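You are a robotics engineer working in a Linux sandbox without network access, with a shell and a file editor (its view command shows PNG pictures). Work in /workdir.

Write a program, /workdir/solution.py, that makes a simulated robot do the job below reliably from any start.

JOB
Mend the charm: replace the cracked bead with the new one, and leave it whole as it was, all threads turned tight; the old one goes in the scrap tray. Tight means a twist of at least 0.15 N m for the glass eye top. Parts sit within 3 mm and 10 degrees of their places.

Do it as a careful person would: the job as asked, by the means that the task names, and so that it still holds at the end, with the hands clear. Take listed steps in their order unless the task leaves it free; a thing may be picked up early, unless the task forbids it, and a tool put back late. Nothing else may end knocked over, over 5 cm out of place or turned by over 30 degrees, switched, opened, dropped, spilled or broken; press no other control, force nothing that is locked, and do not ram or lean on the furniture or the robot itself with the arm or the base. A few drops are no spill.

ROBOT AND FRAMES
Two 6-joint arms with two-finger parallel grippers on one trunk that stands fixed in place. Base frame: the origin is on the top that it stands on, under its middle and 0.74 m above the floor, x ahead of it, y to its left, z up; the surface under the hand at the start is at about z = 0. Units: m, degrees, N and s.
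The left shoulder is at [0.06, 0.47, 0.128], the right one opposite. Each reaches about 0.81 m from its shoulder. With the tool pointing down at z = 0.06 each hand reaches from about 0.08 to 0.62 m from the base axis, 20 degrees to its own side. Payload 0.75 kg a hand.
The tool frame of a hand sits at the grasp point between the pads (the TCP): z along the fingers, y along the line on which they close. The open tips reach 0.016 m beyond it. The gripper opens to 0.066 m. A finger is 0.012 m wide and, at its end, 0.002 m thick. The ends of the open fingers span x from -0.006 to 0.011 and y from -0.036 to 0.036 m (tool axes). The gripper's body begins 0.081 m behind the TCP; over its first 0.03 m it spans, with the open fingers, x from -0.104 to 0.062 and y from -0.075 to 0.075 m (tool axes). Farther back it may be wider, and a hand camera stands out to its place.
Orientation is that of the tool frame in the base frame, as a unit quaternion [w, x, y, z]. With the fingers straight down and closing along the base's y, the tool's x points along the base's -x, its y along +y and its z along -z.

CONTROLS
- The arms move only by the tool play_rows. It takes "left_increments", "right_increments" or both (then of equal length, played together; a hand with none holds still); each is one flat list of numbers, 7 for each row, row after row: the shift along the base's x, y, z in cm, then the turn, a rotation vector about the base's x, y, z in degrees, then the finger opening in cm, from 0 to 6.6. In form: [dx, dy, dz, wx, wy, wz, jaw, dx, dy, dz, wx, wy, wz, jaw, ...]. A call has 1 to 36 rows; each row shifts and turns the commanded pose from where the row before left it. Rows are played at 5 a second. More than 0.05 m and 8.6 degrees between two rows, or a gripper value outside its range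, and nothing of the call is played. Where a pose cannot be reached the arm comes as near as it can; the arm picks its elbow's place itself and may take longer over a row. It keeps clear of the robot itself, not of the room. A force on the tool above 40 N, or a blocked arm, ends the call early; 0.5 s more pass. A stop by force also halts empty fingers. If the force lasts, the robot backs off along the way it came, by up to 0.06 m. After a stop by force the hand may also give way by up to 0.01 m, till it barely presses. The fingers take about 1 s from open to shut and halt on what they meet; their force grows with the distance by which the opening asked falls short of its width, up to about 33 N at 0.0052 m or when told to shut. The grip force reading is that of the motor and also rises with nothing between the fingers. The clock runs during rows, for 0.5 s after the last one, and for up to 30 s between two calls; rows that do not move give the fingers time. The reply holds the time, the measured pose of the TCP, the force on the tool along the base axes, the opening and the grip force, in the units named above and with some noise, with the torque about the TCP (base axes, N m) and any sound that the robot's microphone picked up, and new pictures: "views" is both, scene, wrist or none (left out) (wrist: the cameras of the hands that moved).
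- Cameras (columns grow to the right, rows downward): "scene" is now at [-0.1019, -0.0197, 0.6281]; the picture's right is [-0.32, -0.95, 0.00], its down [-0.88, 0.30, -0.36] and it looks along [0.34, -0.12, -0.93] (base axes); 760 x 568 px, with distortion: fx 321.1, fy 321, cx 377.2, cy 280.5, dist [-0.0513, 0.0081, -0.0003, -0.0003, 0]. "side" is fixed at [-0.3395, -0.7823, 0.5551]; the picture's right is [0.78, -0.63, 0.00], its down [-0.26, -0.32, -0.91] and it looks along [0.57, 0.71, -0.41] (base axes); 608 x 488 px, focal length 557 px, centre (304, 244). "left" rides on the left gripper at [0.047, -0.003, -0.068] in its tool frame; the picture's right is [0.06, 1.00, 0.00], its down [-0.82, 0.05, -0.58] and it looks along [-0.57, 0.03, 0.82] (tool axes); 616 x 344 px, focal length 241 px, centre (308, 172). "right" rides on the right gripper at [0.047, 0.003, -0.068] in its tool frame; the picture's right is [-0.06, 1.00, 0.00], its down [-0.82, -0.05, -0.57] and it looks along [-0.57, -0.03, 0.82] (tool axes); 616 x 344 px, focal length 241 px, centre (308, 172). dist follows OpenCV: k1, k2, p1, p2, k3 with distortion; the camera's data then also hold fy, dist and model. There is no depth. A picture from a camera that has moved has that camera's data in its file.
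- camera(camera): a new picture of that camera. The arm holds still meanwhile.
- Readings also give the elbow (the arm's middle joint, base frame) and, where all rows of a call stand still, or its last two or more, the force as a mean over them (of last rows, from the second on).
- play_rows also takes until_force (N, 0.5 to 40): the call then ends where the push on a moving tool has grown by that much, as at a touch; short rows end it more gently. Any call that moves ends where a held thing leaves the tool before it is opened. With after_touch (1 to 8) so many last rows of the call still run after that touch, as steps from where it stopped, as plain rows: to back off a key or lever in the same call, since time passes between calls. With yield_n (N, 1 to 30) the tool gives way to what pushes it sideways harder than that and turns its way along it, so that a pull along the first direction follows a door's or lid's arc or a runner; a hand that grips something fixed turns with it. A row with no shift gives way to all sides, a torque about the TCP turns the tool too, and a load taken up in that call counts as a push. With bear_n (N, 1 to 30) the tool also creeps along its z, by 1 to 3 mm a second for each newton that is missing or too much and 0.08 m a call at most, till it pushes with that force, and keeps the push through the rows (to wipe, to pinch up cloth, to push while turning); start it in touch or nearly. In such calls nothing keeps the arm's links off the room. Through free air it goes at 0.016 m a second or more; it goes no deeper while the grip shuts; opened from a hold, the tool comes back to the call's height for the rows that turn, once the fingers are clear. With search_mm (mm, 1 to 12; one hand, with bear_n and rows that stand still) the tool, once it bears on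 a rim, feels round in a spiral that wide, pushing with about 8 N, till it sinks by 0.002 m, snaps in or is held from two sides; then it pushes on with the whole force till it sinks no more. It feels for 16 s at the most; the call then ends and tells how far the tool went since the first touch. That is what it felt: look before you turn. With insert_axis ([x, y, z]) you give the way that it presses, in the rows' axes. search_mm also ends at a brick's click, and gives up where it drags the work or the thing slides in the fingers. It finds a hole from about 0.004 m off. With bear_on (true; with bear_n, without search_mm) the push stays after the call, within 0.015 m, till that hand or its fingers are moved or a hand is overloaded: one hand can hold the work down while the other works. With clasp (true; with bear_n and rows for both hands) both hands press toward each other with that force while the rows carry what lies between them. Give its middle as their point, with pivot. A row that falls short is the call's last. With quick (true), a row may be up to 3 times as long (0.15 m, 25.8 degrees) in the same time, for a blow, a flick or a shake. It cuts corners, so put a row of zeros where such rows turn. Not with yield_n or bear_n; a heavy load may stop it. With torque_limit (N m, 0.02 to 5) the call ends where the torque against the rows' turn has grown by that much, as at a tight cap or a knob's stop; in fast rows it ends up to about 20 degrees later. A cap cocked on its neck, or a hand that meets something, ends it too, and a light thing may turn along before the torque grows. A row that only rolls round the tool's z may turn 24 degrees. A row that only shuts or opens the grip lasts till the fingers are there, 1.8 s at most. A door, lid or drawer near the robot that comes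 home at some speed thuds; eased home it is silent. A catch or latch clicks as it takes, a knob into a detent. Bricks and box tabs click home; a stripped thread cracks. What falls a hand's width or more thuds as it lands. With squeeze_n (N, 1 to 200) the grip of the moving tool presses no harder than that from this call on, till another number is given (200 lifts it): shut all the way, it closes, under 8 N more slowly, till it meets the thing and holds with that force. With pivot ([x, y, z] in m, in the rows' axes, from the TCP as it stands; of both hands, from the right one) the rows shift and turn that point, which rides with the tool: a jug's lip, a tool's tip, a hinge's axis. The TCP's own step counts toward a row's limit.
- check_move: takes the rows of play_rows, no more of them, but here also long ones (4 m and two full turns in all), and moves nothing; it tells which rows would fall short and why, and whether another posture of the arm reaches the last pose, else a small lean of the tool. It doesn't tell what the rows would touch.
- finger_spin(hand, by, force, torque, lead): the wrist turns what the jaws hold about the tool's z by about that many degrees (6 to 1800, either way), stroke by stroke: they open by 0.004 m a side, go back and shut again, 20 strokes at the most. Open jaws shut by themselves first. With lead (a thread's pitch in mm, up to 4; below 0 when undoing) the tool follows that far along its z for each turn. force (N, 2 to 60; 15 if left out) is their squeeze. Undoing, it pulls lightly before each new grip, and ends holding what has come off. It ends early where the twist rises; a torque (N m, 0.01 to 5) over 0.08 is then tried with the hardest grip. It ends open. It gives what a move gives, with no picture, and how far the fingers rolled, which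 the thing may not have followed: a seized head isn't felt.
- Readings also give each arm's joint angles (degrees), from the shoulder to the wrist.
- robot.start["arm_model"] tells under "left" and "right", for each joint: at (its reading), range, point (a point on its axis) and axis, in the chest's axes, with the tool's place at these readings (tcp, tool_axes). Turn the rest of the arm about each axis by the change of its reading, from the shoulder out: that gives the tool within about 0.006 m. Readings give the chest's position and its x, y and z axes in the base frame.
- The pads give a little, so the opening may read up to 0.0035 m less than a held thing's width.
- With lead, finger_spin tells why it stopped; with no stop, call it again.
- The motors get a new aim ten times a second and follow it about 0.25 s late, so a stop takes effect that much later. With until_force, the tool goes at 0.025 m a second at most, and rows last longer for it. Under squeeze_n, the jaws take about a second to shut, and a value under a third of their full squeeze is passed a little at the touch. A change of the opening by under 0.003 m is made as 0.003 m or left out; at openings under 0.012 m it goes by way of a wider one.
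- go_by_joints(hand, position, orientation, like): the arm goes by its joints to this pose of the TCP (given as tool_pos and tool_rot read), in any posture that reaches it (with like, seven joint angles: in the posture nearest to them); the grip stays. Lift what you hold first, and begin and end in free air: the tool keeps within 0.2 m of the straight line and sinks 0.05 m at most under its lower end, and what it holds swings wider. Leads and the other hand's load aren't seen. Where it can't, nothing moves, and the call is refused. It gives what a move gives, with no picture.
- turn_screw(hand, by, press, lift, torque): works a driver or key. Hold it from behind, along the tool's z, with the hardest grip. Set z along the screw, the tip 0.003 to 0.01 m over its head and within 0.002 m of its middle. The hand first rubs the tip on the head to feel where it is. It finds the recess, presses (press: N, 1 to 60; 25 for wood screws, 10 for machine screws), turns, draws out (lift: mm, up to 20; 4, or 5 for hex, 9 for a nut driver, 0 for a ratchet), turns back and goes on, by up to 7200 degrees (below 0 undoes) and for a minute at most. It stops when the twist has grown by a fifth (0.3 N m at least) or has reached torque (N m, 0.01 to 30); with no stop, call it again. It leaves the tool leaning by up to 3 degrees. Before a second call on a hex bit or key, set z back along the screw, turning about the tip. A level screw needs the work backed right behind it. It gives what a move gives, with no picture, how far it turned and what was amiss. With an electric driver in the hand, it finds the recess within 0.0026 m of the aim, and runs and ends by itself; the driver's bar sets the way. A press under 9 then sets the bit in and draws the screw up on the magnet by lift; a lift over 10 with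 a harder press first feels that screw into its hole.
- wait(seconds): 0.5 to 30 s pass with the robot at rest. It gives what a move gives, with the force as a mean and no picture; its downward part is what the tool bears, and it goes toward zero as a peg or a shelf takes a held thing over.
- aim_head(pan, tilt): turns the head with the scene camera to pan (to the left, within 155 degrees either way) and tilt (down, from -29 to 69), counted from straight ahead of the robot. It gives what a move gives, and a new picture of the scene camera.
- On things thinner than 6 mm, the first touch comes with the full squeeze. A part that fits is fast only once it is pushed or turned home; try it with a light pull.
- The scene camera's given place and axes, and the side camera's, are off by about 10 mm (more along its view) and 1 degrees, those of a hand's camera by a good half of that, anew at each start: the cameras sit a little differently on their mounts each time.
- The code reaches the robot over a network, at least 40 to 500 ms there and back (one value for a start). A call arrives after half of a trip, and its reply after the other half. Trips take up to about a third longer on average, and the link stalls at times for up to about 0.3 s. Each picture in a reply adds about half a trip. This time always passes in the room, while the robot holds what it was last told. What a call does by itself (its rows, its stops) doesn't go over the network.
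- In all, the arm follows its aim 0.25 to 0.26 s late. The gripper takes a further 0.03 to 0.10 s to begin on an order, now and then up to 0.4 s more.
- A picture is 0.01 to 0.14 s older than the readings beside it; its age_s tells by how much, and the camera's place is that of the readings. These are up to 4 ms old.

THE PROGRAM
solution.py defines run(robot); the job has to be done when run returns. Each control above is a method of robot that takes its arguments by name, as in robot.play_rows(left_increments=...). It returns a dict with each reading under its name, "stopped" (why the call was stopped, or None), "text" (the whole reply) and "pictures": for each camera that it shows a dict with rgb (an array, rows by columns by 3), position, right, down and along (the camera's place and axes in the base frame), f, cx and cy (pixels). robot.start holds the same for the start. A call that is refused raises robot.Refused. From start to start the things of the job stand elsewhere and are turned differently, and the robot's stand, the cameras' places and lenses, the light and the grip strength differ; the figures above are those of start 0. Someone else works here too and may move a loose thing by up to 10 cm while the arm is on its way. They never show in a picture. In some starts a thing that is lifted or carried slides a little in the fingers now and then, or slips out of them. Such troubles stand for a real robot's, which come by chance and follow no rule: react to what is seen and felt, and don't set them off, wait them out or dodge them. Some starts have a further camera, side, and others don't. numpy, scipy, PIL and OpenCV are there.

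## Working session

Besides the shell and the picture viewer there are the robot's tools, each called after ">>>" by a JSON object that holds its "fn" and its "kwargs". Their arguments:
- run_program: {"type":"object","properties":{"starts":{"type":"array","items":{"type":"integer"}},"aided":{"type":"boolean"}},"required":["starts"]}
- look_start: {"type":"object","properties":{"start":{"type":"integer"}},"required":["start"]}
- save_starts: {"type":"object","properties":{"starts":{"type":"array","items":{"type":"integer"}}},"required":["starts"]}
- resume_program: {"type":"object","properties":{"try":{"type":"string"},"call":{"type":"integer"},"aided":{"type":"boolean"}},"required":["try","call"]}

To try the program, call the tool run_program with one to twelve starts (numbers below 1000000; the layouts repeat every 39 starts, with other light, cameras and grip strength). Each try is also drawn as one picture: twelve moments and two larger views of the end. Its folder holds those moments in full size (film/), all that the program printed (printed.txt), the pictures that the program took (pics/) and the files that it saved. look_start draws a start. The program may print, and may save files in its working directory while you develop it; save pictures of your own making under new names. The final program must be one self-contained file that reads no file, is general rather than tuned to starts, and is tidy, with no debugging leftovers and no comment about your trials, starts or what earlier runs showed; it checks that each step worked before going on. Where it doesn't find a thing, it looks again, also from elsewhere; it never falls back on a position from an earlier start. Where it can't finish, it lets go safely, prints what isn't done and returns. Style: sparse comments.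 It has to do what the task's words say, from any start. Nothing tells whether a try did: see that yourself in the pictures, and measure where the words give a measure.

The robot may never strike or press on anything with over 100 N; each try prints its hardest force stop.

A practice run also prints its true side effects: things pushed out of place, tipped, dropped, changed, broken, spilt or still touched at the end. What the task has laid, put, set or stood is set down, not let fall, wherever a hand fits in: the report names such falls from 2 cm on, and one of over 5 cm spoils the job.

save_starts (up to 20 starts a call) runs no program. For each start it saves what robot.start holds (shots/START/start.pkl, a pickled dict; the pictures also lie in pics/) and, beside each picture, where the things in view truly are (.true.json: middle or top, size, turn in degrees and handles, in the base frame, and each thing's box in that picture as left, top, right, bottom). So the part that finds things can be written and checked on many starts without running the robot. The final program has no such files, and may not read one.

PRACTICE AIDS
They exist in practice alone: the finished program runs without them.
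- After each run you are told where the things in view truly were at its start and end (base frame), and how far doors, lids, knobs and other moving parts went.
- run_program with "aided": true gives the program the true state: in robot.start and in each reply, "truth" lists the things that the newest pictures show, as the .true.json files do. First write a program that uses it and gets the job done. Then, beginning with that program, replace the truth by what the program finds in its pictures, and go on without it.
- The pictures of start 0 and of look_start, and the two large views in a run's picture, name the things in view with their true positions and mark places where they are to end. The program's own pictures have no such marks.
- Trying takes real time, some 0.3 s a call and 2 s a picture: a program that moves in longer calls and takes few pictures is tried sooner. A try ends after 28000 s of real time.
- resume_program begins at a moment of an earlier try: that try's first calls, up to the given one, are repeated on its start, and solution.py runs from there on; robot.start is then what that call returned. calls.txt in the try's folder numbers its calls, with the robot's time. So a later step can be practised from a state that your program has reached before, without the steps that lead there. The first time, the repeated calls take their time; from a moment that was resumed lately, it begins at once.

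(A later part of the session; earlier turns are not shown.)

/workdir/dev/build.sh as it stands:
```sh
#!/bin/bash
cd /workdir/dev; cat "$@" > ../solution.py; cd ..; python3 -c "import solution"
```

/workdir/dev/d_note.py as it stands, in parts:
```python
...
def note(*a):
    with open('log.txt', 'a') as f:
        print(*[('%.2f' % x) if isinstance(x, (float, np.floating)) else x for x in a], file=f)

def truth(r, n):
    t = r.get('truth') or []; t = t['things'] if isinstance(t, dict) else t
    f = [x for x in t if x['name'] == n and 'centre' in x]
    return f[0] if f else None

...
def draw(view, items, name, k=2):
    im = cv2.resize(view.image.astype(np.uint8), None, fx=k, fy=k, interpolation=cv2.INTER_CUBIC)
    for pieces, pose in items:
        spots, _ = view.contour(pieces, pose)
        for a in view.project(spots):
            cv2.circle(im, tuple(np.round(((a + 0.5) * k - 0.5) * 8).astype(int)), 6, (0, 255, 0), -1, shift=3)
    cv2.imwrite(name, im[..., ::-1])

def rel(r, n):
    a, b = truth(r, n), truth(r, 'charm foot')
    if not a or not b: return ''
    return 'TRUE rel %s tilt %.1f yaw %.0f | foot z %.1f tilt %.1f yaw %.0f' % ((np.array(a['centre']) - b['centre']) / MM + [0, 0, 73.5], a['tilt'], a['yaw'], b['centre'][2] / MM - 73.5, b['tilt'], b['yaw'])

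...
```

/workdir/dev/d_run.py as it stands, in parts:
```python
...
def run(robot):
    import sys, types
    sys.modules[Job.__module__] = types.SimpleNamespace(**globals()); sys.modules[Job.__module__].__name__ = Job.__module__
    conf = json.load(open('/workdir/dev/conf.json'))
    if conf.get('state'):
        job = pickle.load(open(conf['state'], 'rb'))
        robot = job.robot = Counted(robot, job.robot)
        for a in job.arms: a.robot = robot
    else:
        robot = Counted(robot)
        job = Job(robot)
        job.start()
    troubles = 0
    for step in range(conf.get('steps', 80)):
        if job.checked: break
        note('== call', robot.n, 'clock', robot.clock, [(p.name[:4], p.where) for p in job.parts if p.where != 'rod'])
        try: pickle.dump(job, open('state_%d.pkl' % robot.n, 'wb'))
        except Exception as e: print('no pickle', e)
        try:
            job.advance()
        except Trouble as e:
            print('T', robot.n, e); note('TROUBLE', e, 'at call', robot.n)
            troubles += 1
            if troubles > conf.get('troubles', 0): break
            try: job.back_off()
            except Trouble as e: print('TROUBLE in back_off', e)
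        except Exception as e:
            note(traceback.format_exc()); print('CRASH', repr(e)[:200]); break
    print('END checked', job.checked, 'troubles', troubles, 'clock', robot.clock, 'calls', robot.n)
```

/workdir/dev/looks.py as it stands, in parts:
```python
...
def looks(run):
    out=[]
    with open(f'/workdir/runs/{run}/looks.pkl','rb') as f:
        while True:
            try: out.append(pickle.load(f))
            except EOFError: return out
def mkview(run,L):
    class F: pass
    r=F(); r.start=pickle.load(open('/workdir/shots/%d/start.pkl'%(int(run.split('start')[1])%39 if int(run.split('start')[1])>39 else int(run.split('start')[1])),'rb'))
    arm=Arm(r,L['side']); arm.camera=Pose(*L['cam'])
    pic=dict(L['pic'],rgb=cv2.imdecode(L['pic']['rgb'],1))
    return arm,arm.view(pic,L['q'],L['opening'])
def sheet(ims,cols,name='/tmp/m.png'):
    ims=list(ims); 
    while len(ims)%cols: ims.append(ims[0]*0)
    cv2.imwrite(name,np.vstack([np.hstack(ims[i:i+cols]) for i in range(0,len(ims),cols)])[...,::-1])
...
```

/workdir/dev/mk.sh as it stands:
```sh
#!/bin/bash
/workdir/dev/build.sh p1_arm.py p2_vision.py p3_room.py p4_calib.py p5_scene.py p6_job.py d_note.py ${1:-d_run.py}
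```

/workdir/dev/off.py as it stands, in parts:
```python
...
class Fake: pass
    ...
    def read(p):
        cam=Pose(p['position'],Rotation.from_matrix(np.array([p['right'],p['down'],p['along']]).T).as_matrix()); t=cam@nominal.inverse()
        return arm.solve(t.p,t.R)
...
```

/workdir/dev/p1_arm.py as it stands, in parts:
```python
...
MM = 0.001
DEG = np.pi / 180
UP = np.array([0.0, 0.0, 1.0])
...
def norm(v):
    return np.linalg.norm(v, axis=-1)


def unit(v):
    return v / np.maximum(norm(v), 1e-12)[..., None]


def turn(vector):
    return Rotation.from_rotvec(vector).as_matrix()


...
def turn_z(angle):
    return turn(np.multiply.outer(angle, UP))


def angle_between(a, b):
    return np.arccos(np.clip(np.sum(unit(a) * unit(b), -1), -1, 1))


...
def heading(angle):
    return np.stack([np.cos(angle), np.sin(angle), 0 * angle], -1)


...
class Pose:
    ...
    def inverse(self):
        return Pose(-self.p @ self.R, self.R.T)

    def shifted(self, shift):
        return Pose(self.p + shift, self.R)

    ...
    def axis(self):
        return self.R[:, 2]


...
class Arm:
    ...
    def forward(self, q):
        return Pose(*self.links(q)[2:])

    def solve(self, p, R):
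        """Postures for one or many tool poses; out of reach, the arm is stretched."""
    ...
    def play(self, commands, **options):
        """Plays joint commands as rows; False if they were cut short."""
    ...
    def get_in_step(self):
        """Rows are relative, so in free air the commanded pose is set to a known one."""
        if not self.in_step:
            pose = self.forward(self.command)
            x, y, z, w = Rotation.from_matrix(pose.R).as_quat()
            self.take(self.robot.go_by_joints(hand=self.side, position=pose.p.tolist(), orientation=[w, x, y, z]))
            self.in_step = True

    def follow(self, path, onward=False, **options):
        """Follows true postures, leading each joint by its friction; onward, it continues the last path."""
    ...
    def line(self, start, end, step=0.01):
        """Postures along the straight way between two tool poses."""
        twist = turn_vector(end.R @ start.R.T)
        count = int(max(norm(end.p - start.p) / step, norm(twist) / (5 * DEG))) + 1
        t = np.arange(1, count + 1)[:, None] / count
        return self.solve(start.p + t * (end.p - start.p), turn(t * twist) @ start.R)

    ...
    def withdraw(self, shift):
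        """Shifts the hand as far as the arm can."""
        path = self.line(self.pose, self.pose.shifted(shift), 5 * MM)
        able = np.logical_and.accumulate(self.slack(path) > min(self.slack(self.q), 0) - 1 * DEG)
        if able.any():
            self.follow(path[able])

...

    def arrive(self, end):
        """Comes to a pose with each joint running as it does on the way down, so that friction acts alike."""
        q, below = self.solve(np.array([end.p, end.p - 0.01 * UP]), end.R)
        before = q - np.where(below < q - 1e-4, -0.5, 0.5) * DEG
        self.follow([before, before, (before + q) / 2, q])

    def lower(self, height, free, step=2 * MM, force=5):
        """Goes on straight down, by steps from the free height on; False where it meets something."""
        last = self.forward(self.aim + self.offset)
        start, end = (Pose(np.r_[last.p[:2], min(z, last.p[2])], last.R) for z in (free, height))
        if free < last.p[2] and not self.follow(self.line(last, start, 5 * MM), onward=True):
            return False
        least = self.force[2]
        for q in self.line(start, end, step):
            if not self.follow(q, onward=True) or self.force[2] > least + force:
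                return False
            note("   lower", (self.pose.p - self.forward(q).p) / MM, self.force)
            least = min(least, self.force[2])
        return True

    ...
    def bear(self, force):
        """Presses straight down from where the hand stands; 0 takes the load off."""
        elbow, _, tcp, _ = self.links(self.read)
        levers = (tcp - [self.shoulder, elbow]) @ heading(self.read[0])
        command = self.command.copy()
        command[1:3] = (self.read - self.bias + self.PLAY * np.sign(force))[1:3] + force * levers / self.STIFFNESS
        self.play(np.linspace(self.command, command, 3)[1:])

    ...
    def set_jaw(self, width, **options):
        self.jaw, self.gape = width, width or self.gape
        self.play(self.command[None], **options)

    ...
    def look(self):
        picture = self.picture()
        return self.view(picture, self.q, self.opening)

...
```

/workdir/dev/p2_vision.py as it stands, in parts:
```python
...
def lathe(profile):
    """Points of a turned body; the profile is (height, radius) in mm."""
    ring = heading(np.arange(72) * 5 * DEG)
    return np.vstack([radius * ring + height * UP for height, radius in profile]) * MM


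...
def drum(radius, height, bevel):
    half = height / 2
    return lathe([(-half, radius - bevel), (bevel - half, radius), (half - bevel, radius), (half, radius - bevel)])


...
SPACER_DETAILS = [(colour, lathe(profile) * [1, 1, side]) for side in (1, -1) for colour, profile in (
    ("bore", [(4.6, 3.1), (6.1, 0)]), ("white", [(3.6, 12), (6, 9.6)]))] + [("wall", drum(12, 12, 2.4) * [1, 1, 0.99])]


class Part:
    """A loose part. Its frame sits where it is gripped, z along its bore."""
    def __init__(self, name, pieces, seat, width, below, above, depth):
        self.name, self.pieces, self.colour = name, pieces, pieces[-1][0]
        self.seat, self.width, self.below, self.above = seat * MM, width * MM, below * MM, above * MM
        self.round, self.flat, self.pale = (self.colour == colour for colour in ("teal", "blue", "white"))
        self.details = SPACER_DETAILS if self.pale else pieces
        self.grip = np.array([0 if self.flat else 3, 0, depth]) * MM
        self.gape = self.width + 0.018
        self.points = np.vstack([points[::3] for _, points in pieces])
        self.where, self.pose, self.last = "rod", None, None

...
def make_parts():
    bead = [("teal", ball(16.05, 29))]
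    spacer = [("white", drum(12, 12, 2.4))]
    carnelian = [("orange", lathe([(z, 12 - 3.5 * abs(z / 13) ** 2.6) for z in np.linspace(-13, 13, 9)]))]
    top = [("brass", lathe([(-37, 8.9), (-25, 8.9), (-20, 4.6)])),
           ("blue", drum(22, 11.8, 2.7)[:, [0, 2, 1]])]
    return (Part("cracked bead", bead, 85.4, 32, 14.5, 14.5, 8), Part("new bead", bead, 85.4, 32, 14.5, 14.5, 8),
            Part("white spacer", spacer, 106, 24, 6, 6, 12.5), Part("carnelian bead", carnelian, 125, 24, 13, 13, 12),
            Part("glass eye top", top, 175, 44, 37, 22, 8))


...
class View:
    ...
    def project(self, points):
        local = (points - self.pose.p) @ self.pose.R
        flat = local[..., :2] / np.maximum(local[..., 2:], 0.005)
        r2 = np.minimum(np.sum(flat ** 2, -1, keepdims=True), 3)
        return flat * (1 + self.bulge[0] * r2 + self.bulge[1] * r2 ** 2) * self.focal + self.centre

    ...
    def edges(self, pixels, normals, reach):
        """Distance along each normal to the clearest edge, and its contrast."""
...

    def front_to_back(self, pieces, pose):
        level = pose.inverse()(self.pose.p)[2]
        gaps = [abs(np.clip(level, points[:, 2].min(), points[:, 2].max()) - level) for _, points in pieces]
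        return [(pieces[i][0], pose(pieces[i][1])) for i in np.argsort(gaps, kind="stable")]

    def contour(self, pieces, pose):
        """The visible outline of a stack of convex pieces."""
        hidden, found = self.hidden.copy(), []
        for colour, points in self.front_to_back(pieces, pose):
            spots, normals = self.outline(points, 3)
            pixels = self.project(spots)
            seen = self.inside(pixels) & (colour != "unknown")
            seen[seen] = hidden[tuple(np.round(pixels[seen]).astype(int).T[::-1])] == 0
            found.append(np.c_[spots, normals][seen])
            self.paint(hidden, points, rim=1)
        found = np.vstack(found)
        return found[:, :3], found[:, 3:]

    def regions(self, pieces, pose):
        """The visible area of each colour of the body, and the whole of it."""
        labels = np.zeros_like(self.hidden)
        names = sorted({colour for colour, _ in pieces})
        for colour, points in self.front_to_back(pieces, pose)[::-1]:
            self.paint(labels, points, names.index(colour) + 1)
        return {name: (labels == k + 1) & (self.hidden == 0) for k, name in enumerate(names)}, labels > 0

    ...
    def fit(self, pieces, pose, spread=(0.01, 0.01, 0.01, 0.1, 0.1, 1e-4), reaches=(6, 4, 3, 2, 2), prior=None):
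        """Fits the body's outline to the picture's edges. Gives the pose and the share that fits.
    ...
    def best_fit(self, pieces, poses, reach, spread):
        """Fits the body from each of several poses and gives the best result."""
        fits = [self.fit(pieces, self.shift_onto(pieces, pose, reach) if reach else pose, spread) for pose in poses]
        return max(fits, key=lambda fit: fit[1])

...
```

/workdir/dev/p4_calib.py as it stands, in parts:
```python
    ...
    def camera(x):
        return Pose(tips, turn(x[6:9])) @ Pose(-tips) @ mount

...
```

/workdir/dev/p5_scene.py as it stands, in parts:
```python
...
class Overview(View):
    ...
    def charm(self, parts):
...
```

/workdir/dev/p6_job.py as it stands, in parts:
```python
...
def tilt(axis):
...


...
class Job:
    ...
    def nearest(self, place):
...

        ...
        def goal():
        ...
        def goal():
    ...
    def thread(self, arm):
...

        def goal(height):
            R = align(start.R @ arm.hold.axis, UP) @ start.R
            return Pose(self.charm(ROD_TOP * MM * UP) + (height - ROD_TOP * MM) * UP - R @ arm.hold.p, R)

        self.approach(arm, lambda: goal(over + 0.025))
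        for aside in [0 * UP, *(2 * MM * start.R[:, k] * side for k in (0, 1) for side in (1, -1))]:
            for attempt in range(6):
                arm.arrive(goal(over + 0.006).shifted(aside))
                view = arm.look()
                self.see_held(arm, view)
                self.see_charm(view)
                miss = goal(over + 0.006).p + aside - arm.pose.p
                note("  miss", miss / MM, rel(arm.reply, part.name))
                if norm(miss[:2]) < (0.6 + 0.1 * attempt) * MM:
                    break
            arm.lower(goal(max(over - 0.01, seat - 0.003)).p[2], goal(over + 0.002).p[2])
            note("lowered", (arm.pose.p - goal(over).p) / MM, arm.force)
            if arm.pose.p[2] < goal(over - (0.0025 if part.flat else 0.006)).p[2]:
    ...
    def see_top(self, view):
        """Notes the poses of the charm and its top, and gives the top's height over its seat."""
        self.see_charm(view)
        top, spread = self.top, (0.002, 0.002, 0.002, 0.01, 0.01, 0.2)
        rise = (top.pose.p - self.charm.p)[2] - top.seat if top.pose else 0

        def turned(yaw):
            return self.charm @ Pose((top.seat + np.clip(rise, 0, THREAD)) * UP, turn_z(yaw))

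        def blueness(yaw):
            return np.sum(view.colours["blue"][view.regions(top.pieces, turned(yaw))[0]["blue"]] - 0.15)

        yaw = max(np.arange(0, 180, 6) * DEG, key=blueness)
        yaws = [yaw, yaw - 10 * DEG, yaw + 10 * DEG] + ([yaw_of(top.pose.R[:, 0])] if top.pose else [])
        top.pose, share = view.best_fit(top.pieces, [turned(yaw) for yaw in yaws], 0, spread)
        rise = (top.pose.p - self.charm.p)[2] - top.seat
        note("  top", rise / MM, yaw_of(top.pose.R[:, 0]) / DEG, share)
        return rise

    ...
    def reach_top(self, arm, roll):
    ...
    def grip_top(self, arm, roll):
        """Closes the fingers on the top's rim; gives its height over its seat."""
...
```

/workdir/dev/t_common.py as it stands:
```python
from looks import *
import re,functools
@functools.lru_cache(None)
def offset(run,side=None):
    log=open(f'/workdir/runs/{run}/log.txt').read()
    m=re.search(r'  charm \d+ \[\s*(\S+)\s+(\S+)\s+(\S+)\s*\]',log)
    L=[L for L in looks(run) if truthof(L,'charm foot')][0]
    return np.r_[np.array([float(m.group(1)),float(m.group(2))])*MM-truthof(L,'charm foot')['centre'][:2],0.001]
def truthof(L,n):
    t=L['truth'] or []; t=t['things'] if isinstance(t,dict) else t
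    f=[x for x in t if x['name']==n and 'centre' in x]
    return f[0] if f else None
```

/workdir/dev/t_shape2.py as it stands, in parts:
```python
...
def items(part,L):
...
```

View /tmp/m.png

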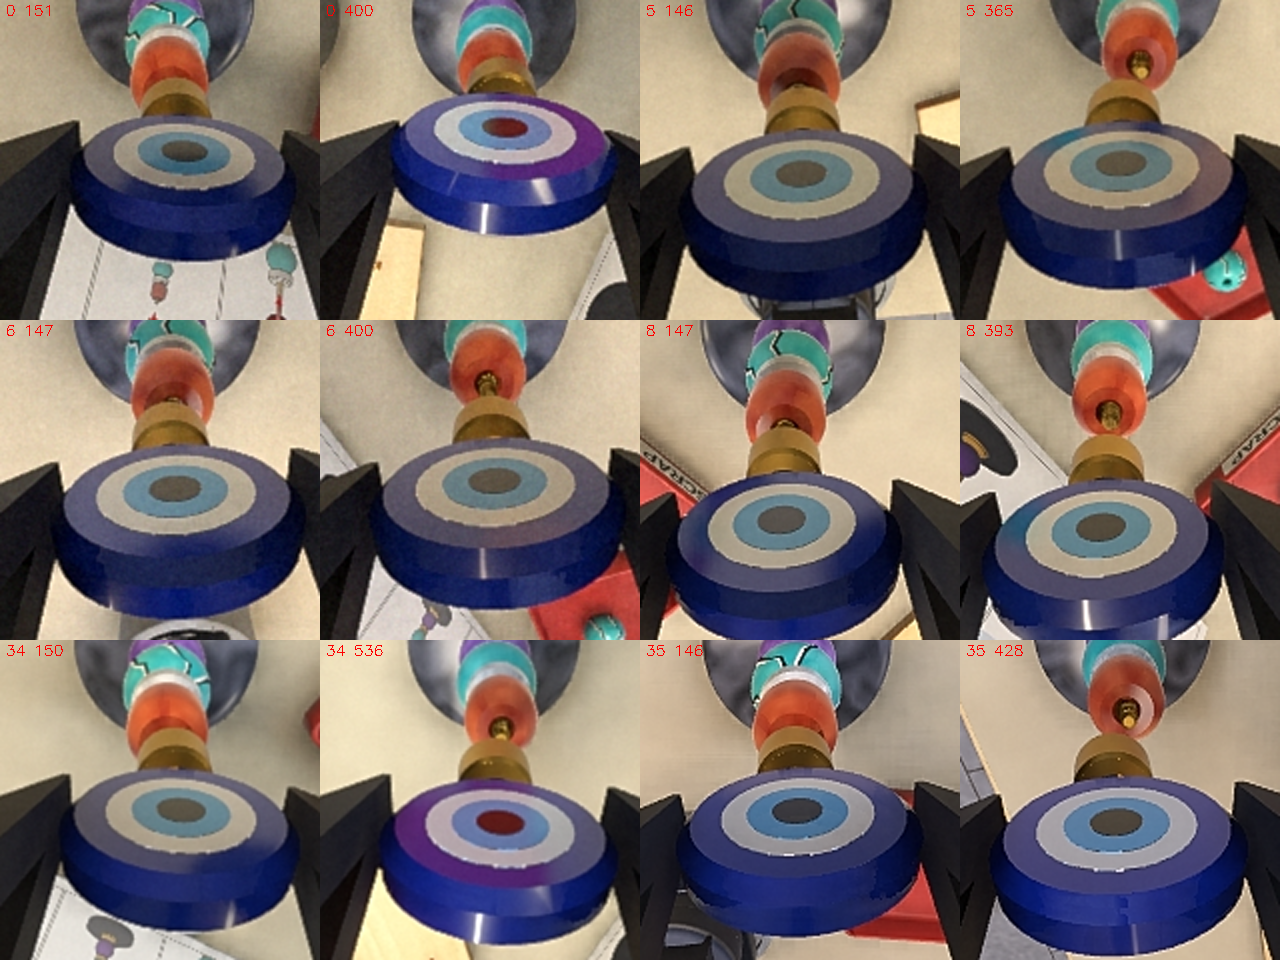

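```bash
cd /workdir; python3 - <<'E'
import sys; sys.path.insert(0,'dev')
from t_common import *
S.note=lambda *a:None
np.set_printoptions(precision=2,suppress=True,linewidth=200)
top=make_parts()[-1]
from scipy.optimize import least_squares
for run in ['018_start0','018_start5','018_start6','018_start8','018_start34','018_start35']:
    L=[L for L in looks(run) if L['held']=='glass eye top'][0]
    arm,v=mkview(run,L)
    guess=v.tool@Pose([0,0,0.008],np.diag([-1,1,-1.])@turn_z(90*DEG))
    pose,share=v.best_fit(top.pieces,[guess],20,(0.005,)*3+(0.03,0.03,0.05))
    pose,share=v.fit(top.pieces,pose,(0.005,)*3+(0.03,0.03,0.05))
    side=np.sign(pose.inverse()(v.pose.p)[1])
    out=[]
    for r0 in (13.5,8.4,4.3):
        x=np.array([r0,6.0,0.0])
        ring=heading(np.arange(36)*10*DEG)[:,[0,2,1]]
        def px(x,dr=0): return v.project(pose((ring*(x[0]+dr)+[0,side*x[1],0])*MM))
        for it in range(4):
            p=px(x); t=np.roll(p,-1,0)-np.roll(p,1,0); n=unit(t)[:,::-1]*[1,-1]
            m,c=v.edges(p,n,3); f=p+n*m[:,None]
            x=least_squares(lambda x:np.r_[np.sum((px(x)-f)*n,1),x[2]],x,loss='cauchy',f_scale=0.4).x
        out.append(x[:2])
    print(run,round(share,2),(v.tool.inverse()@pose).p/MM,*out)
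E
```

```text
018_start0 0.94 [0.86 0.09 7.46] [13.83  6.07] [9.16 6.25] [4.57 6.44]
018_start5 0.97 [ 0.06 -0.01  7.59] [13.67  6.3 ] [9.13 6.38] [4.57 6.58]
018_start6 0.98 [-0.2   0.1   8.06] [13.67  6.28] [9.15 6.33] [4.58 6.54]
018_start8 0.95 [-0.51 -0.13  8.26] [13.67  6.25] [9.14 6.33] [4.59 6.51]
018_start34 0.96 [0.7  0.06 7.32] [13.79  6.13] [9.14 6.29] [4.54 6.5 ]
018_start35 0.98 [-0.03  0.04 11.9 ] [13.66  6.19] [9.1  6.33] [4.58 6.5 ]
```

```bash
cd /workdir; python3 - <<'E'
s=open('dev/p2_vision.py').read()
s=s.replace('''("wall", drum(12, 12, 2.4) * [1, 1, 0.99])]
''','''("wall", drum(12, 12, 2.4) * [1, 1, 0.99])]
EYES = [("print", lathe([(side * height, radius)])[:, [0, 2, 1]]) for side in (1, -1)
        for height, radius in ((6.5, 4.57), (6.33, 9.15), (6.2, 13.7))]
''')
s=s.replace("self.details = SPACER_DETAILS if self.pale else pieces","self.details = SPACER_DETAILS if self.pale else EYES * self.flat + pieces")
s=s.replace('''    top = [("brass", lathe([(-37, 8.9), (-25, 8.9), (-20, 4.6)])),
''','''    top = [("brass", lathe([(-37, 8.9), (-25, 8.9)])), ("brass", lathe([(-25, 8.9), (-20, 4.6)])),
''')
old=s[s.index("    def front_to_back"):s.index("    def contour")]
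new='''    def front_to_back(self, pieces, pose):
        """The pieces in their order of sight; a print counts where it faces the camera."""
        eye = pose.inverse()(self.pose.p)
        gaps = [abs(np.clip(eye[2], points[:, 2].min(), points[:, 2].max()) - eye[2]) if colour != "print"
                else -1 if angle_between(eye - points.mean(0), points.mean(0)) < 75 * DEG else np.inf
                for colour, points in pieces]
        return [(pieces[i][0], pose(pieces[i][1])) for i in np.argsort(gaps, kind="stable") if gaps[i] < np.inf]

'''
s=s.replace(old,new)
open('dev/p2_vision.py','w').write(s)
E
dev/mk.sh; cat > dev/t_top.py <<'E'
import sys,glob; sys.path.insert(0,'/workdir/dev')
from t_common import *
S.note=lambda *a:None
np.set_printoptions(precision=1,suppress=True,linewidth=200)
top=make_parts()[-1]
rng=np.random.default_rng(0)
ims=[]
for run in ['018_start0','018_start5','018_start6','018_start8','018_start34','018_start35']:
    Ls=[L for L in looks(run) if L['held']=='glass eye top']
    for L in Ls[:1]+Ls[2:6]:
        arm,v=mkview(run,L)
        nominal=v.tool@Pose([0,0,0.008],np.diag([-1,1,-1.])@turn_z(90*DEG))
        res=[]
        for k in range(12):
            g=Pose(nominal.p+rng.normal(0,0.002,3),turn(rng.normal(0,3*DEG,3))@nominal.R)
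            pose,share=v.best_fit(top.details,[g],30,(0.005,)*3+(0.2,)*3)
            res.append((share,pose))
        share,pose=max(res,key=lambda r:r[0])
        good=[r for r in res if norm(r[1](-0.037*UP)-pose(-0.037*UP))<0.001]
        h=v.tool.inverse()@pose
        print(run[9:],L['n'],'%.2f'%share,h.p/MM,h.axis[:2]/DEG,'tilt %.1f'%(tilt(pose.axis)/DEG),'true',truthof(L,'glass eye top')['tilt'],'good',len(good),'sd tip %.2f'%(norm(np.std([r[1](-0.037*UP) for r in good],0))/MM),'bad',[round(float(r[0]),2) for r in res if not any(r is g for g in good)])
    draw(v,[(top.details,pose)],'/tmp/d.png',3); ims.append(cv2.imread('/tmp/d.png')[180:660,684:1164,::-1])
sheet(ims[:3],3)
E
python3 dev/t_top.py
```

```text
0 151 0.95 [0.7 0.1 7.7] [-0.8  1.1] tilt 1.1 true 1 good 11 sd tip 0.01 bad [0.52]
0 397 0.95 [ 4.4  0.1 10.6] [-2.  -0.9] tilt 1.2 true 1 good 12 sd tip 0.01 bad []
0 400 0.91 [ 4.3  0.1 10.9] [-2.1 -1.1] tilt 6.4 true 5 good 12 sd tip 0.03 bad []
0 402 0.93 [ 4.3  0.1 10.8] [-2.1 -1. ] tilt 6.6 true 6 good 10 sd tip 0.12 bad [0.37, 0.35]
0 404 0.92 [ 4.4  0.1 10.8] [-2.1 -1.2] tilt 6.9 true 6 good 9 sd tip 0.02 bad [0.37, 0.42, 0.64]
5 146 0.99 [ 0.2 -0.   7.4] [-1.   0.3] tilt 0.7 true 0 good 11 sd tip 0.01 bad [0.5]
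5 362 1.00 [ 1.6 -0.   8.7] [-1.2 -0.3] tilt 0.6 true 0 good 10 sd tip 0.01 bad [0.34, 0.31]
5 365 1.00 [ 1.6 -0.   8.7] [-1.2 -0.3] tilt 0.4 true 0 good 12 sd tip 0.01 bad []
5 367 1.00 [ 1.6 -0.   8.7] [-1.2 -0.2] tilt 0.3 true 0 good 11 sd tip 0.01 bad [0.28]
5 369 1.00 [ 1.6 -0.   8.7] [-1.2 -0.2] tilt 0.2 true 1 good 11 sd tip 0.01 bad [0.31]
6 147 0.99 [-0.1  0.1  8. ] [-0.9  0.8] tilt 1.2 true 1 good 9 sd tip 0.00 bad [0.54, 0.39, 0.38]
6 397 0.99 [1.  0.  8.8] [-1.   0.1] tilt 1.2 true 0 good 12 sd tip 0.01 bad []
6 400 0.99 [1.  0.  8.9] [-1.1  0.1] tilt 0.6 true 0 good 12 sd tip 0.01 bad []
6 402 0.98 [1.  0.  8.9] [-1.1  0.1] tilt 0.1 true 1 good 12 sd tip 0.01 bad []
6 404 0.99 [1.  0.  8.9] [-1.1  0.2] tilt 0.2 true 1 good 8 sd tip 0.01 bad [0.67, 0.32, 0.3, 0.27]
8 147 0.98 [-0.5 -0.1  8.3] [-2.   1.2] tilt 2.1 true 2 good 10 sd tip 0.01 bad [0.41, 0.51]
8 390 0.97 [-0.5 -0.1  5.6] [-0.5  0.2] tilt 0.8 true 0 good 10 sd tip 0.01 bad [0.46, 0.49]
8 393 0.98 [-0.5 -0.1  5.6] [-0.6  0.1] tilt 0.2 true 1 good 9 sd tip 0.01 bad [0.33, 0.35, 0.31]
8 395 1.00 [-0.5 -0.1  5.7] [-0.6  0.1] tilt 0.2 true 1 good 11 sd tip 0.01 bad [0.3]
8 397 0.98 [-0.5 -0.1  5.6] [-0.6  0.1] tilt 0.2 true 1 good 9 sd tip 0.01 bad [0.36, 0.32, 0.31]
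34 150 0.98 [0.6 0.1 7.5] [-0.5  0.6] tilt 0.9 true 1 good 12 sd tip 0.01 bad []
34 533 0.99 [-1.6  0.   6.7] [-0.2  0.2] tilt 0.8 true 0 good 11 sd tip 0.01 bad [0.35]
34 536 0.99 [-1.7  0.   6.8] [-0.4  0.1] tilt 0.8 true 0 good 12 sd tip 0.01 bad []
34 538 0.99 [-1.7  0.   6.8] [-0.3  0.2] tilt 0.2 true 1 good 9 sd tip 0.01 bad [0.3, 0.23, 0.35]
34 540 1.00 [-1.7  0.   6.8] [-0.3  0.3] tilt 0.0 true 1 good 10 sd tip 0.01 bad [0.38, 0.21]
35 146 1.00 [-0.2  0.1 12.2] [-1.2  1.9] tilt 2.0 true 2 good 10 sd tip 0.02 bad [0.41, 0.35]
35 425 0.99 [ 0.1 -0.   6.7] [-0.6  0.2] tilt 0.7 true 0 good 8 sd tip 0.01 bad [0.2, 0.17, 0.34, 0.31]
35 428 0.99 [ 0.1 -0.1  7.6] [-0.6  2.5] tilt 1.9 true 2 good 9 sd tip 0.01 bad [0.49, 0.5, 0.51]
35 430 0.99 [ 0.1 -0.1  7.7] [-0.7  2.5] tilt 0.1 true 1 good 11 sd tip 0.07 bad [0.33]
35 432 0.98 [ 0.  -0.1  7.7] [-0.7  2.4] tilt 0.3 true 1 good 10 sd tip 0.01 bad [0.4, 0.49]
```

View /tmp/m.png

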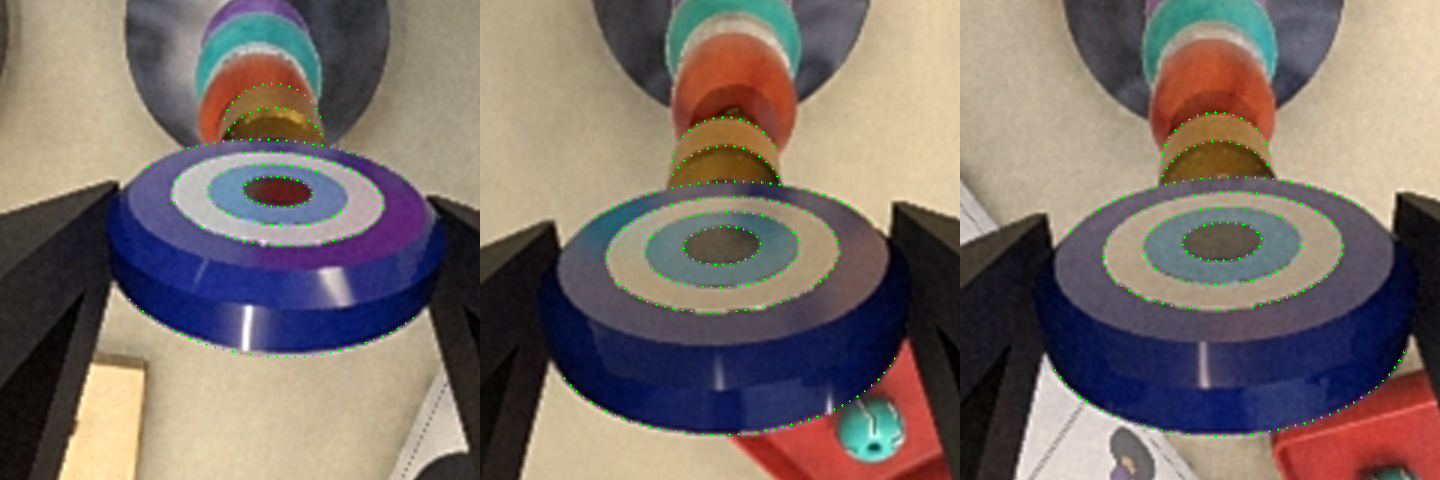

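```bash
cd /workdir; grep "== call" runs/018_start6/log.txt | tail -3; tail -12 runs/018_start6/log.txt | cut -c1-200; python3 - <<'E'
s=open('dev/d_run.py').read()
s=s.replace("        for a in job.arms: a.robot = robot\n","""        for a in job.arms: a.robot = robot
        for p, n in zip(job.parts, make_parts()):
            for k, v in n.__dict__.items():
                if k not in ('where', 'pose', 'last') or not hasattr(p, k): setattr(p, k, v)
        for k, v in Job(robot).__dict__.items():
            if not hasattr(job, k): setattr(job, k, v)
        if conf.get('exec'): exec(open(conf['exec']).read(), dict(globals(), job=job, robot=robot))
""")
open('dev/d_run.py','w').write(s)
s=open('dev/p6_job.py').read()
s=s.replace("view.regions(top.pieces, turned(yaw))","view.regions(top.details, turned(yaw))").replace("view.best_fit(top.pieces, [turned","view.best_fit(top.details, [turned")
open('dev/p6_job.py','w').write(s)
E
cat > dev/x_twist.py <<'E'
np.set_printoptions(precision=2,suppress=True,linewidth=200)
arm=job.nearest(job.charm.p)
arm.get_in_step()
job.reach_top(arm,0)
def steps(d,n):
    for k in range(n):
        c=arm.command.copy(); c[5]+=d*DEG
        arm.play(c[None])
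        a,b=truth(arm.reply,'glass eye top'),truth(arm.reply,'charm foot')
        note('   step cmd %.2f read %.2f'%(arm.command[5]/DEG,arm.read[5]/DEG),'F',arm.force,'T',arm.torque,a and a['yaw'],b and b['yaw'])
job.grip_top(arm,0)
for press,d,n in ((0,1.5,8),(0,-1.5,3),(15,1.5,10),(30,1.5,12),(30,-1.5,22)):
    note('press',press,d)
    arm.bear(press); steps(d,n); arm.look(); note(rel(arm.reply,'glass eye top'))
arm.bear(0); arm.set_jaw(0.056); arm.withdraw(0.06*UP)
job.checked=True
E
dev/mk.sh; ls runs/018_start6/state_* | sort -t_ -k3 -n | tail -2
```

```text
== call 397 clock 587.10 [('crac', 'tray'), ('glas', 'hand')]
== call 413 clock 605.00 [('crac', 'tray')]
== call 520 clock 770.30 [('crac', 'tray')]
   !! call 517 play_rows stopped in row 16 (right hand): the torque grew by the amount asked; the commanded pose is now the measured one []
stop clock: 765.0
left_tool_pos: [0.2871, 0.4641, 0.3288]
left_tool_rot: [0.024, -0.006, 1.0, -0.001]
left_contact_force: [0.0, 0.0, -0.7]
left_ft_torque: [0.02, -0.1, -0.01]
left_opening: 0.0381
left_finger_force: 0.0
left_joint angles: [1.5, -23.4, 0.0, 93.7, 0.0, 107.0, 2.1]
left_elbow: [-0.0049, 0.47 stopped in row 16 (right hand): the torque grew by the amount asked; the commanded pose is now the measured one
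  turned False 37.50 [-0.1 -0.6  0.7] [ 12.   6. -19.] TRUE rel [  0.    0.  166.5] tilt 0.0 yaw -57 | foot z 0.5 tilt 0.0 yaw -111
== call 520 clock 770.30 [('crac', 'tray')]
runs/018_start6/state_413.pkl
runs/018_start6/state_520.pkl
```

```bash
cd /workdir; echo '{"state":"/workdir/runs/018_start6/state_520.pkl","exec":"/workdir/dev/x_twist.py","troubles":0}' > dev/conf.json
```

```text
(no output)
```

>>> {"fn": "resume_program", "kwargs": {"try": "018_start6", "call": 520, "aided": true}}

```text
start 6: the program crashed; ended at 770 s after 0 calls; force stops 0; side effects: none; picture: runs/019_start6/film.png
truly, at the start (base frame, m): charm foot middle [0.216, -0.04, 0.074], turned -103.0 degrees; amethyst bead middle [0.216, -0.04, 0.044], turned -103.0 degrees; brass spacer middle [0.216, -0.04, 0.065], turned -103.0 degrees; new bead middle [-0.006, -0.342, 0.016], turned 52.0 degrees; white spacer middle [0.216, -0.04, 0.106], turned -103.0 degrees; carnelian bead middle [0.216, -0.04, 0.125], turned -103.0 degrees; glass eye top middle [0.216, -0.04, 0.167], turned -103.0 degrees; cracked bead middle [0.216, -0.04, 0.085], turned -103.0 degrees; scrap tray top [0.215, 0.202, 0.004], turned -93.0 degrees; leaflet middle [0.416, 0.05, 0.133], turned -85.0 degrees; scrap tray middle [0.215, 0.202, 0.013], turned -93.0 degrees; bead peg board middle [0.099, -0.259, 0.011], turned -95.0 degrees
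truly, at the end (base frame, m): charm foot middle [0.214, -0.043, 0.074], turned -111.0 degrees; amethyst bead middle [0.214, -0.043, 0.044], turned -111.0 degrees; brass spacer middle [0.214, -0.043, 0.065], turned -111.0 degrees; new bead middle [0.213, -0.043, 0.085], turned 4.0 degrees; white spacer middle [0.214, -0.043, 0.106], turned -110.0 degrees; carnelian bead middle [0.214, -0.043, 0.125], turned -108.0 degrees; glass eye top middle [0.214, -0.043, 0.167], turned -57.0 degrees; cracked bead middle [0.218, 0.205, 0.019], turned -73.0 degrees; scrap tray top [0.215, 0.202, 0.004], turned -93.0 degrees; leaflet middle [0.416, 0.05, 0.133], turned -85.0 degrees; scrap tray middle [0.215, 0.202, 0.013], turned -93.0 degrees; bead peg board middle [0.099, -0.259, 0.011], turned -95.0 degrees; sealed bead pot middle [0.51, 0.45, 0.039], turned -90.0 degrees
Traceback (most recent call last):
  File "solution.py", line 1784, in run
    for k, v in Job(robot).__dict__.items():
                ~~~^^^^^^^
  File "solution.py", line 972, in __init__
    self.arms = [Arm(robot, side) for side in ("left", "right")]
                 ~~~^^^^^^^^^^^^^
  File "solution.py", line 120, in __init__
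    picture = robot.start["pictures"][side]
              ~~~~~~~~~~~~~~~~~~~~~~~^^^^^^
KeyError: 'left'
```

```bash
cd /workdir; sed -i "s/for k, v in Job(robot).__dict__.items():/for k, v in Job(types.SimpleNamespace(start=pickle.load(open('\/workdir\/shots\/0\/start.pkl', 'rb')))).__dict__.items():/" dev/d_run.py; dev/mk.sh; grep -n "SimpleNamespace(start" solution.py | cut -c1-100
```

```text
1784:        for k, v in Job(types.SimpleNamespace(start=pickle.load(open('/workdir/shots/0/start.pk
```

>>> {"fn": "resume_program", "kwargs": {"try": "018_start6", "call": 520, "aided": true}}

```text
start 6: the program ran to its end; ended at 848 s after 80 calls; force stops 1, the hardest at 41 N; side effects: none; picture: runs/020_start6/film.png
truly, at the start (base frame, m): charm foot middle [0.216, -0.04, 0.074], turned -103.0 degrees; amethyst bead middle [0.216, -0.04, 0.044], turned -103.0 degrees; brass spacer middle [0.216, -0.04, 0.065], turned -103.0 degrees; new bead middle [-0.006, -0.342, 0.016], turned 52.0 degrees; white spacer middle [0.216, -0.04, 0.106], turned -103.0 degrees; carnelian bead middle [0.216, -0.04, 0.125], turned -103.0 degrees; glass eye top middle [0.216, -0.04, 0.167], turned -103.0 degrees; cracked bead middle [0.216, -0.04, 0.085], turned -103.0 degrees; scrap tray top [0.215, 0.202, 0.004], turned -93.0 degrees; leaflet middle [0.416, 0.05, 0.133], turned -85.0 degrees; scrap tray middle [0.215, 0.202, 0.013], turned -93.0 degrees; bead peg board middle [0.099, -0.259, 0.011], turned -95.0 degrees
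truly, at the end (base frame, m): charm foot middle [0.206, -0.04, 0.074], turned -99.0 degrees; amethyst bead middle [0.206, -0.04, 0.043], turned -99.0 degrees; brass spacer middle [0.206, -0.04, 0.065], turned -100.0 degrees; new bead middle [0.206, -0.04, 0.085], turned 16.0 degrees; white spacer middle [0.206, -0.04, 0.106], turned -99.0 degrees; carnelian bead middle [0.206, -0.04, 0.125], turned -97.0 degrees; glass eye top middle [0.206, -0.04, 0.167], turned -62.0 degrees; cracked bead middle [0.218, 0.205, 0.019], turned -73.0 degrees; scrap tray top [0.215, 0.202, 0.004], turned -93.0 degrees; leaflet middle [0.416, 0.05, 0.133], turned -85.0 degrees; scrap tray middle [0.215, 0.202, 0.013], turned -93.0 degrees; bead peg board middle [0.099, -0.259, 0.011], turned -95.0 degrees; sealed bead pot middle [0.51, 0.45, 0.039], turned -90.0 degrees
END checked True troubles 0 clock 848.3 calls 600
```

```bash
cd /workdir; cut -c1-170 runs/020_start6/log.txt | grep -v "^left\|^right"
```

```text
  charm 0 [215.79 -46.33   1.49] [-0.31 -0.09] 0.93
  charm 0 [215.79 -46.33   1.39] [-0.3  -0.09] 0.93
  top -0.85 122.73 0.76
  charm 0 [215.4  -46.02   1.25] [-0.36 -0.08] 0.91
  top -1.09 122.86 0.87
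  charm 0 [215.39 -44.65   1.68] [-0.32  0.21] 0.92
  top -1.16 122.96 0.97
press 0 1.50
   step cmd 34.80 read 34.74 F [-0.3 -1.1 -0.5] T [-0.02  0.04  0.02] -58.00 -112.00
   step cmd 36.30 read 36.23 F [-0.7 -0.5 -0.3] T [0.01 0.1  0.02] -60.00 -114.00
   step cmd 37.80 read 37.41 F [ 0.  -1.3 -0.3] T [0.05 0.09 0.03] -61.00 -115.00
   step cmd 39.30 read 38.74 F [-0.8 -1.9  0.6] T [0.06 0.08 0.01] -62.00 -116.00
   step cmd 40.80 read 40.51 F [-1.2 -0.8  0.1] T [0.08 0.11 0.04] -64.00 -118.00
   step cmd 42.30 read 41.66 F [-0.8 -0.7 -0.6] T [0.17 0.07 0.03] -65.00 -119.00
   step cmd 43.80 read 43.22 F [-0.9 -0.8 -0.1] T [0.15 0.05 0.04] -67.00 -121.00
   step cmd 45.30 read 44.53 F [-1.   0.5 -0.4] T [0.13 0.03 0.03] -68.00 -122.00
TRUE rel [  1.    0.  167.5] tilt 0.0 yaw -68 | foot z 0.5 tilt 0.0 yaw -122
press 0 -1.50
   step cmd 43.80 read 44.21 F [ 0.2  0.1 -0.5] T [-0.03  0.03  0.01] -68.00 -122.00
   step cmd 42.30 read 42.44 F [-0.7 -2.  -0.2] T [ 0.06 -0.05 -0.02] -66.00 -120.00
   step cmd 40.80 read 41.01 F [-0.1 -2.   0.3] T [ 0.04 -0.05  0.  ] -64.00 -118.00
TRUE rel [  0.    0.  167.5] tilt 0.0 yaw -64 | foot z 0.5 tilt 0.0 yaw -118
press 15 1.50
   step cmd 42.30 read 41.13 F [-0.5 -3.8 17.9] T [0.45 0.2  0.12] -64.00 -119.00
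   step cmd 43.80 read 42.34 F [-1.1 -4.4 20. ] T [0.45 0.15 0.19] -66.00 -120.00
   step cmd 45.30 read 43.84 F [-2.4 -5.  19.4] T [0.47 0.11 0.25] -67.00 -121.00
   step cmd 46.80 read 45.24 F [-2.2 -4.7 18.3] T [0.47 0.08 0.17] -69.00 -122.00
   step cmd 48.30 read 46.87 F [-3.2 -4.6 18.2] T [0.48 0.07 0.17] -70.00 -123.00
   step cmd 49.80 read 48.60 F [-2.4 -5.7 18. ] T [0.47 0.01 0.2 ] -72.00 -125.00
   step cmd 51.30 read 50.09 F [-2.  -2.7 16.8] T [0.43 0.03 0.16] -73.00 -126.00
   step cmd 52.80 read 51.25 F [-3.3 -4.4 17.8] T [ 0.44 -0.02  0.2 ] -74.00 -127.00
   step cmd 54.30 read 52.56 F [-2.5 -1.2 17.2] T [ 0.33 -0.01  0.25] -76.00 -128.00
   step cmd 55.80 read 53.99 F [-1.8 -1.  16.9] T [0.28 0.02 0.3 ] -77.00 -128.00
TRUE rel [  0.    0.  166.5] tilt 0.0 yaw -77 | foot z 0.5 tilt 0.0 yaw -129
press 30 1.50
   step cmd 57.30 read 55.03 F [ 0.7  3.6 37.8] T [-0.09  0.04  0.3 ] -78.00 -129.00
   step cmd 58.80 read 56.42 F [ 0.7  3.4 37.5] T [-0.06  0.02  0.3 ] -79.00 -129.00
   step cmd 60.30 read 57.86 F [ 0.6  3.2 37.7] T [0.   0.06 0.32] -81.00 -129.00
   step cmd 61.80 read 59.47 F [ 1.   2.6 37. ] T [0.   0.04 0.35] -82.00 -129.00
   step cmd 63.30 read 60.68 F [ 1.3  2.3 37.4] T [0.01 0.05 0.34] -83.00 -129.00
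   step cmd 64.80 read 62.14 F [ 0.7  3.  38.5] T [-0.01  0.05  0.35] -85.00 -129.00
   step cmd 66.30 read 63.66 F [ 1.2  0.  35.6] T [0.04 0.06 0.39] -86.00 -129.00
   step cmd 67.80 read 65.00 F [ 0.1  1.2 35. ] T [0.1  0.04 0.37] -88.00 -129.00
   step cmd 69.30 read 66.28 F [ 0.2  0.3 33.2] T [0.12 0.02 0.39] -89.00 -129.00
   step cmd 70.80 read 67.79 F [ 1.   0.7 33.4] T [ 0.11 -0.03  0.43] -91.00 -129.00
   step cmd 72.30 read 69.18 F [ 0.8  0.2 33.6] T [0.08 0.03 0.42] -92.00 -129.00
   step cmd 73.80 read 70.77 F [ 0.7 -0.3 34.6] T [0.06 0.03 0.47] -93.00 -129.00
TRUE rel [  0.    0.  166.5] tilt 0.0 yaw -94 | foot z 0.5 tilt 0.0 yaw -130
press 30 -1.50
   !! call 574 play_rows stopped in row 2 (right hand): the force on the tool passed its limit at 41 N (the readings are from after the stop); the commanded pose is now t
stop clock: 823.5
   step cmd 69.85 read 71.20 F [-0.2 -0.3  3. ] T [ 0.11  0.01 -0.2 ] -94.00 -130.00
   step cmd 68.35 read 69.53 F [ 0.1 -0.3  0.1] T [ 0.    0.03 -0.16] -92.00 -128.00
   step cmd 66.85 read 67.79 F [-0.4 -0.8 -0.1] T [-0.02 -0.02 -0.21] -91.00 -126.00
   step cmd 65.35 read 66.21 F [ 0.4 -0.9  0.3] T [ 0.01 -0.03 -0.14] -89.00 -125.00
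   step cmd 63.85 read 64.98 F [ 0.6 -0.2  0.8] T [-0.03 -0.01 -0.18] -88.00 -124.00
   step cmd 62.35 read 63.16 F [-1.2 -1.7 -0.3] T [ 0.03 -0.02 -0.1 ] -86.00 -122.00
   step cmd 60.85 read 61.53 F [-1.7 -2.1 -0.2] T [ 0.1  -0.03 -0.07] -84.00 -120.00
   step cmd 59.35 read 59.97 F [-1.6 -3.2 -0.4] T [ 0.17 -0.02 -0.07] -83.00 -119.00
   step cmd 57.85 read 58.41 F [-1.5 -3.9 -1.1] T [ 0.1  -0.02 -0.1 ] -81.00 -117.00
   step cmd 56.35 read 57.37 F [-0.4  0.4  2.3] T [-0.39  0.02 -0.16] -80.00 -116.00
   step cmd 54.85 read 55.64 F [-0.1 -1.   1.3] T [-0.47 -0.06 -0.13] -78.00 -115.00
   step cmd 53.35 read 53.92 F [-0.1 -1.4 -0.4] T [-0.37 -0.07 -0.11] -77.00 -113.00
   step cmd 51.85 read 52.51 F [-1.1 -0.9 -0.1] T [-0.36 -0.06 -0.11] -75.00 -112.00
   step cmd 50.35 read 51.24 F [-0.9 -1.7  0.7] T [-0.34 -0.06 -0.1 ] -74.00 -110.00
   step cmd 48.85 read 49.71 F [-0.1 -0.5  2.2] T [-0.45 -0.09 -0.19] -72.00 -109.00
   step cmd 47.35 read 48.77 F [ 0.4 -0.3  4.7] T [-0.49 -0.04 -0.25] -72.00 -108.00
   step cmd 45.85 read 47.10 F [-0.3  0.2  2.8] T [-0.41 -0.05 -0.17] -70.00 -107.00
   step cmd 44.35 read 45.44 F [-0.7 -1.   1.8] T [-0.34 -0.07 -0.13] -68.00 -105.00
   step cmd 42.85 read 43.57 F [-0.8  0.   0.6] T [-0.3  -0.06 -0.14] -66.00 -103.00
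   step cmd 41.35 read 42.21 F [-0.6 -0.4  2.4] T [-0.29 -0.05 -0.16] -65.00 -102.00
   step cmd 39.85 read 40.74 F [ 0.  -0.3  1. ] T [-0.3  -0.04 -0.17] -64.00 -101.00
   step cmd 38.35 read 39.70 F [0.1 0.6 3.5] T [-0.45 -0.03 -0.19] -62.00 -100.00
TRUE rel [  0.    0.  166.5] tilt 0.0 yaw -62 | foot z 0.5 tilt 0.0 yaw -99
```

```bash
cd /workdir; python3 - <<'E'
s=open('dev/p1_arm.py').read()
old=s[s.index("    def arrive(self, end):"):s.index("    def lower(self")]
new='''    def arrive(self, end):
        """Comes to a pose and looks. Each joint runs as it does on the way down, so that friction acts alike."""
        q, below = self.solve(np.array([end.p, end.p - 0.01 * UP]), end.R)
        before = q - np.where(below < q - 1e-4, -0.5, 0.5) * DEG
        self.aim = self.read.copy()
        self.follow([*self.line(self.pose, self.forward(before)), before, (before + q) / 2, q], onward=True)
        e1 = (self.read - self.aim) / DEG
        view = self.look()
        note("   arrive", (e1 * 100).astype(int), ((self.read - self.aim) / DEG * 100).astype(int), (self.bias / DEG * 100).astype(int))
        self.bias += 0.7 * (self.read - self.aim)
        return view

'''
s=s.replace(old,new)
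open('dev/p1_arm.py','w').write(s)
s=open('dev/p6_job.py').read()
s=s.replace('''                arm.arrive(goal(over + 0.006).shifted(aside))
                view = arm.look()
''','''                view = arm.arrive(goal(over + 0.006).shifted(aside))
''')
open('dev/p6_job.py','w').write(s)
E
dev/mk.sh; echo '{"state":"/workdir/runs/018_start17/state_259.pkl","steps":3,"troubles":0}' > dev/conf.json
```

```text
(no output)
```

>>> {"fn": "resume_program", "kwargs": {"try": "018_start17", "call": 259, "aided": true}}

```text
start 17: the program ran to its end; ended at 503 s after 62 calls; force stops 0; side effects: none; picture: runs/021_start17/film.png
truly, at the start (base frame, m): charm foot middle [0.089, 0.187, 0.074], turned -100.0 degrees; amethyst bead middle [0.089, 0.187, 0.044], turned -100.0 degrees; brass spacer middle [0.089, 0.187, 0.065], turned -100.0 degrees; new bead middle [0.124, 0.001, 0.015], turned 77.0 degrees; white spacer middle [0.089, 0.187, 0.106], turned -100.0 degrees; carnelian bead middle [0.089, 0.187, 0.125], turned -100.0 degrees; glass eye top middle [0.089, 0.187, 0.167], turned -100.0 degrees; cracked bead middle [0.089, 0.187, 0.085], turned -100.0 degrees; scrap tray top [0.228, 0.149, 0.004], turned -76.0 degrees; sealed bead pot middle [0.5, -0.44, 0.039], turned -90.0 degrees; leaflet middle [0.415, 0.135, 0.133], turned -93.0 degrees; sealed bead pot middle [0.52, -0.35, 0.039], turned -90.0 degrees; sealed bead pot middle [0.51, 0.55, 0.039], turned -90.0 degrees; scrap tray middle [0.228, 0.149, 0.013], turned -76.0 degrees; sealed bead pot middle [0.51, -0.69, 0.039], turned -90.0 degrees
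truly, at the end (base frame, m): charm foot middle [0.088, 0.185, 0.074], turned -97.0 degrees; amethyst bead middle [0.088, 0.185, 0.044], turned -97.0 degrees; brass spacer middle [0.088, 0.185, 0.065], turned -97.0 degrees; new bead middle [0.087, 0.184, 0.086], turned 56.0 degrees; white spacer middle [0.088, 0.184, 0.106], turned -98.0 degrees; carnelian bead middle [-0.008, 0.25, 0.013], turned -127.0 degrees; glass eye top middle [-0.023, 0.161, 0.03], turned -61.0 degrees; cracked bead middle [0.23, 0.152, 0.019], turned -67.0 degrees; scrap tray top [0.228, 0.149, 0.004], turned -76.0 degrees; scrap tray middle [0.228, 0.149, 0.013], turned -76.0 degrees; leaflet middle [0.415, 0.135, 0.133], turned -93.0 degrees; sealed bead pot middle [0.5, -0.44, 0.039], turned -90.0 degrees; bead peg board middle [0.156, -0.163, 0.011], turned -117.0 degrees; sealed bead pot middle [0.52, -0.35, 0.039], turned -90.0 degrees; sealed bead pot middle [0.51, -0.69, 0.039], turned -90.0 degrees
END checked False troubles 0 clock 502.9 calls 321
```

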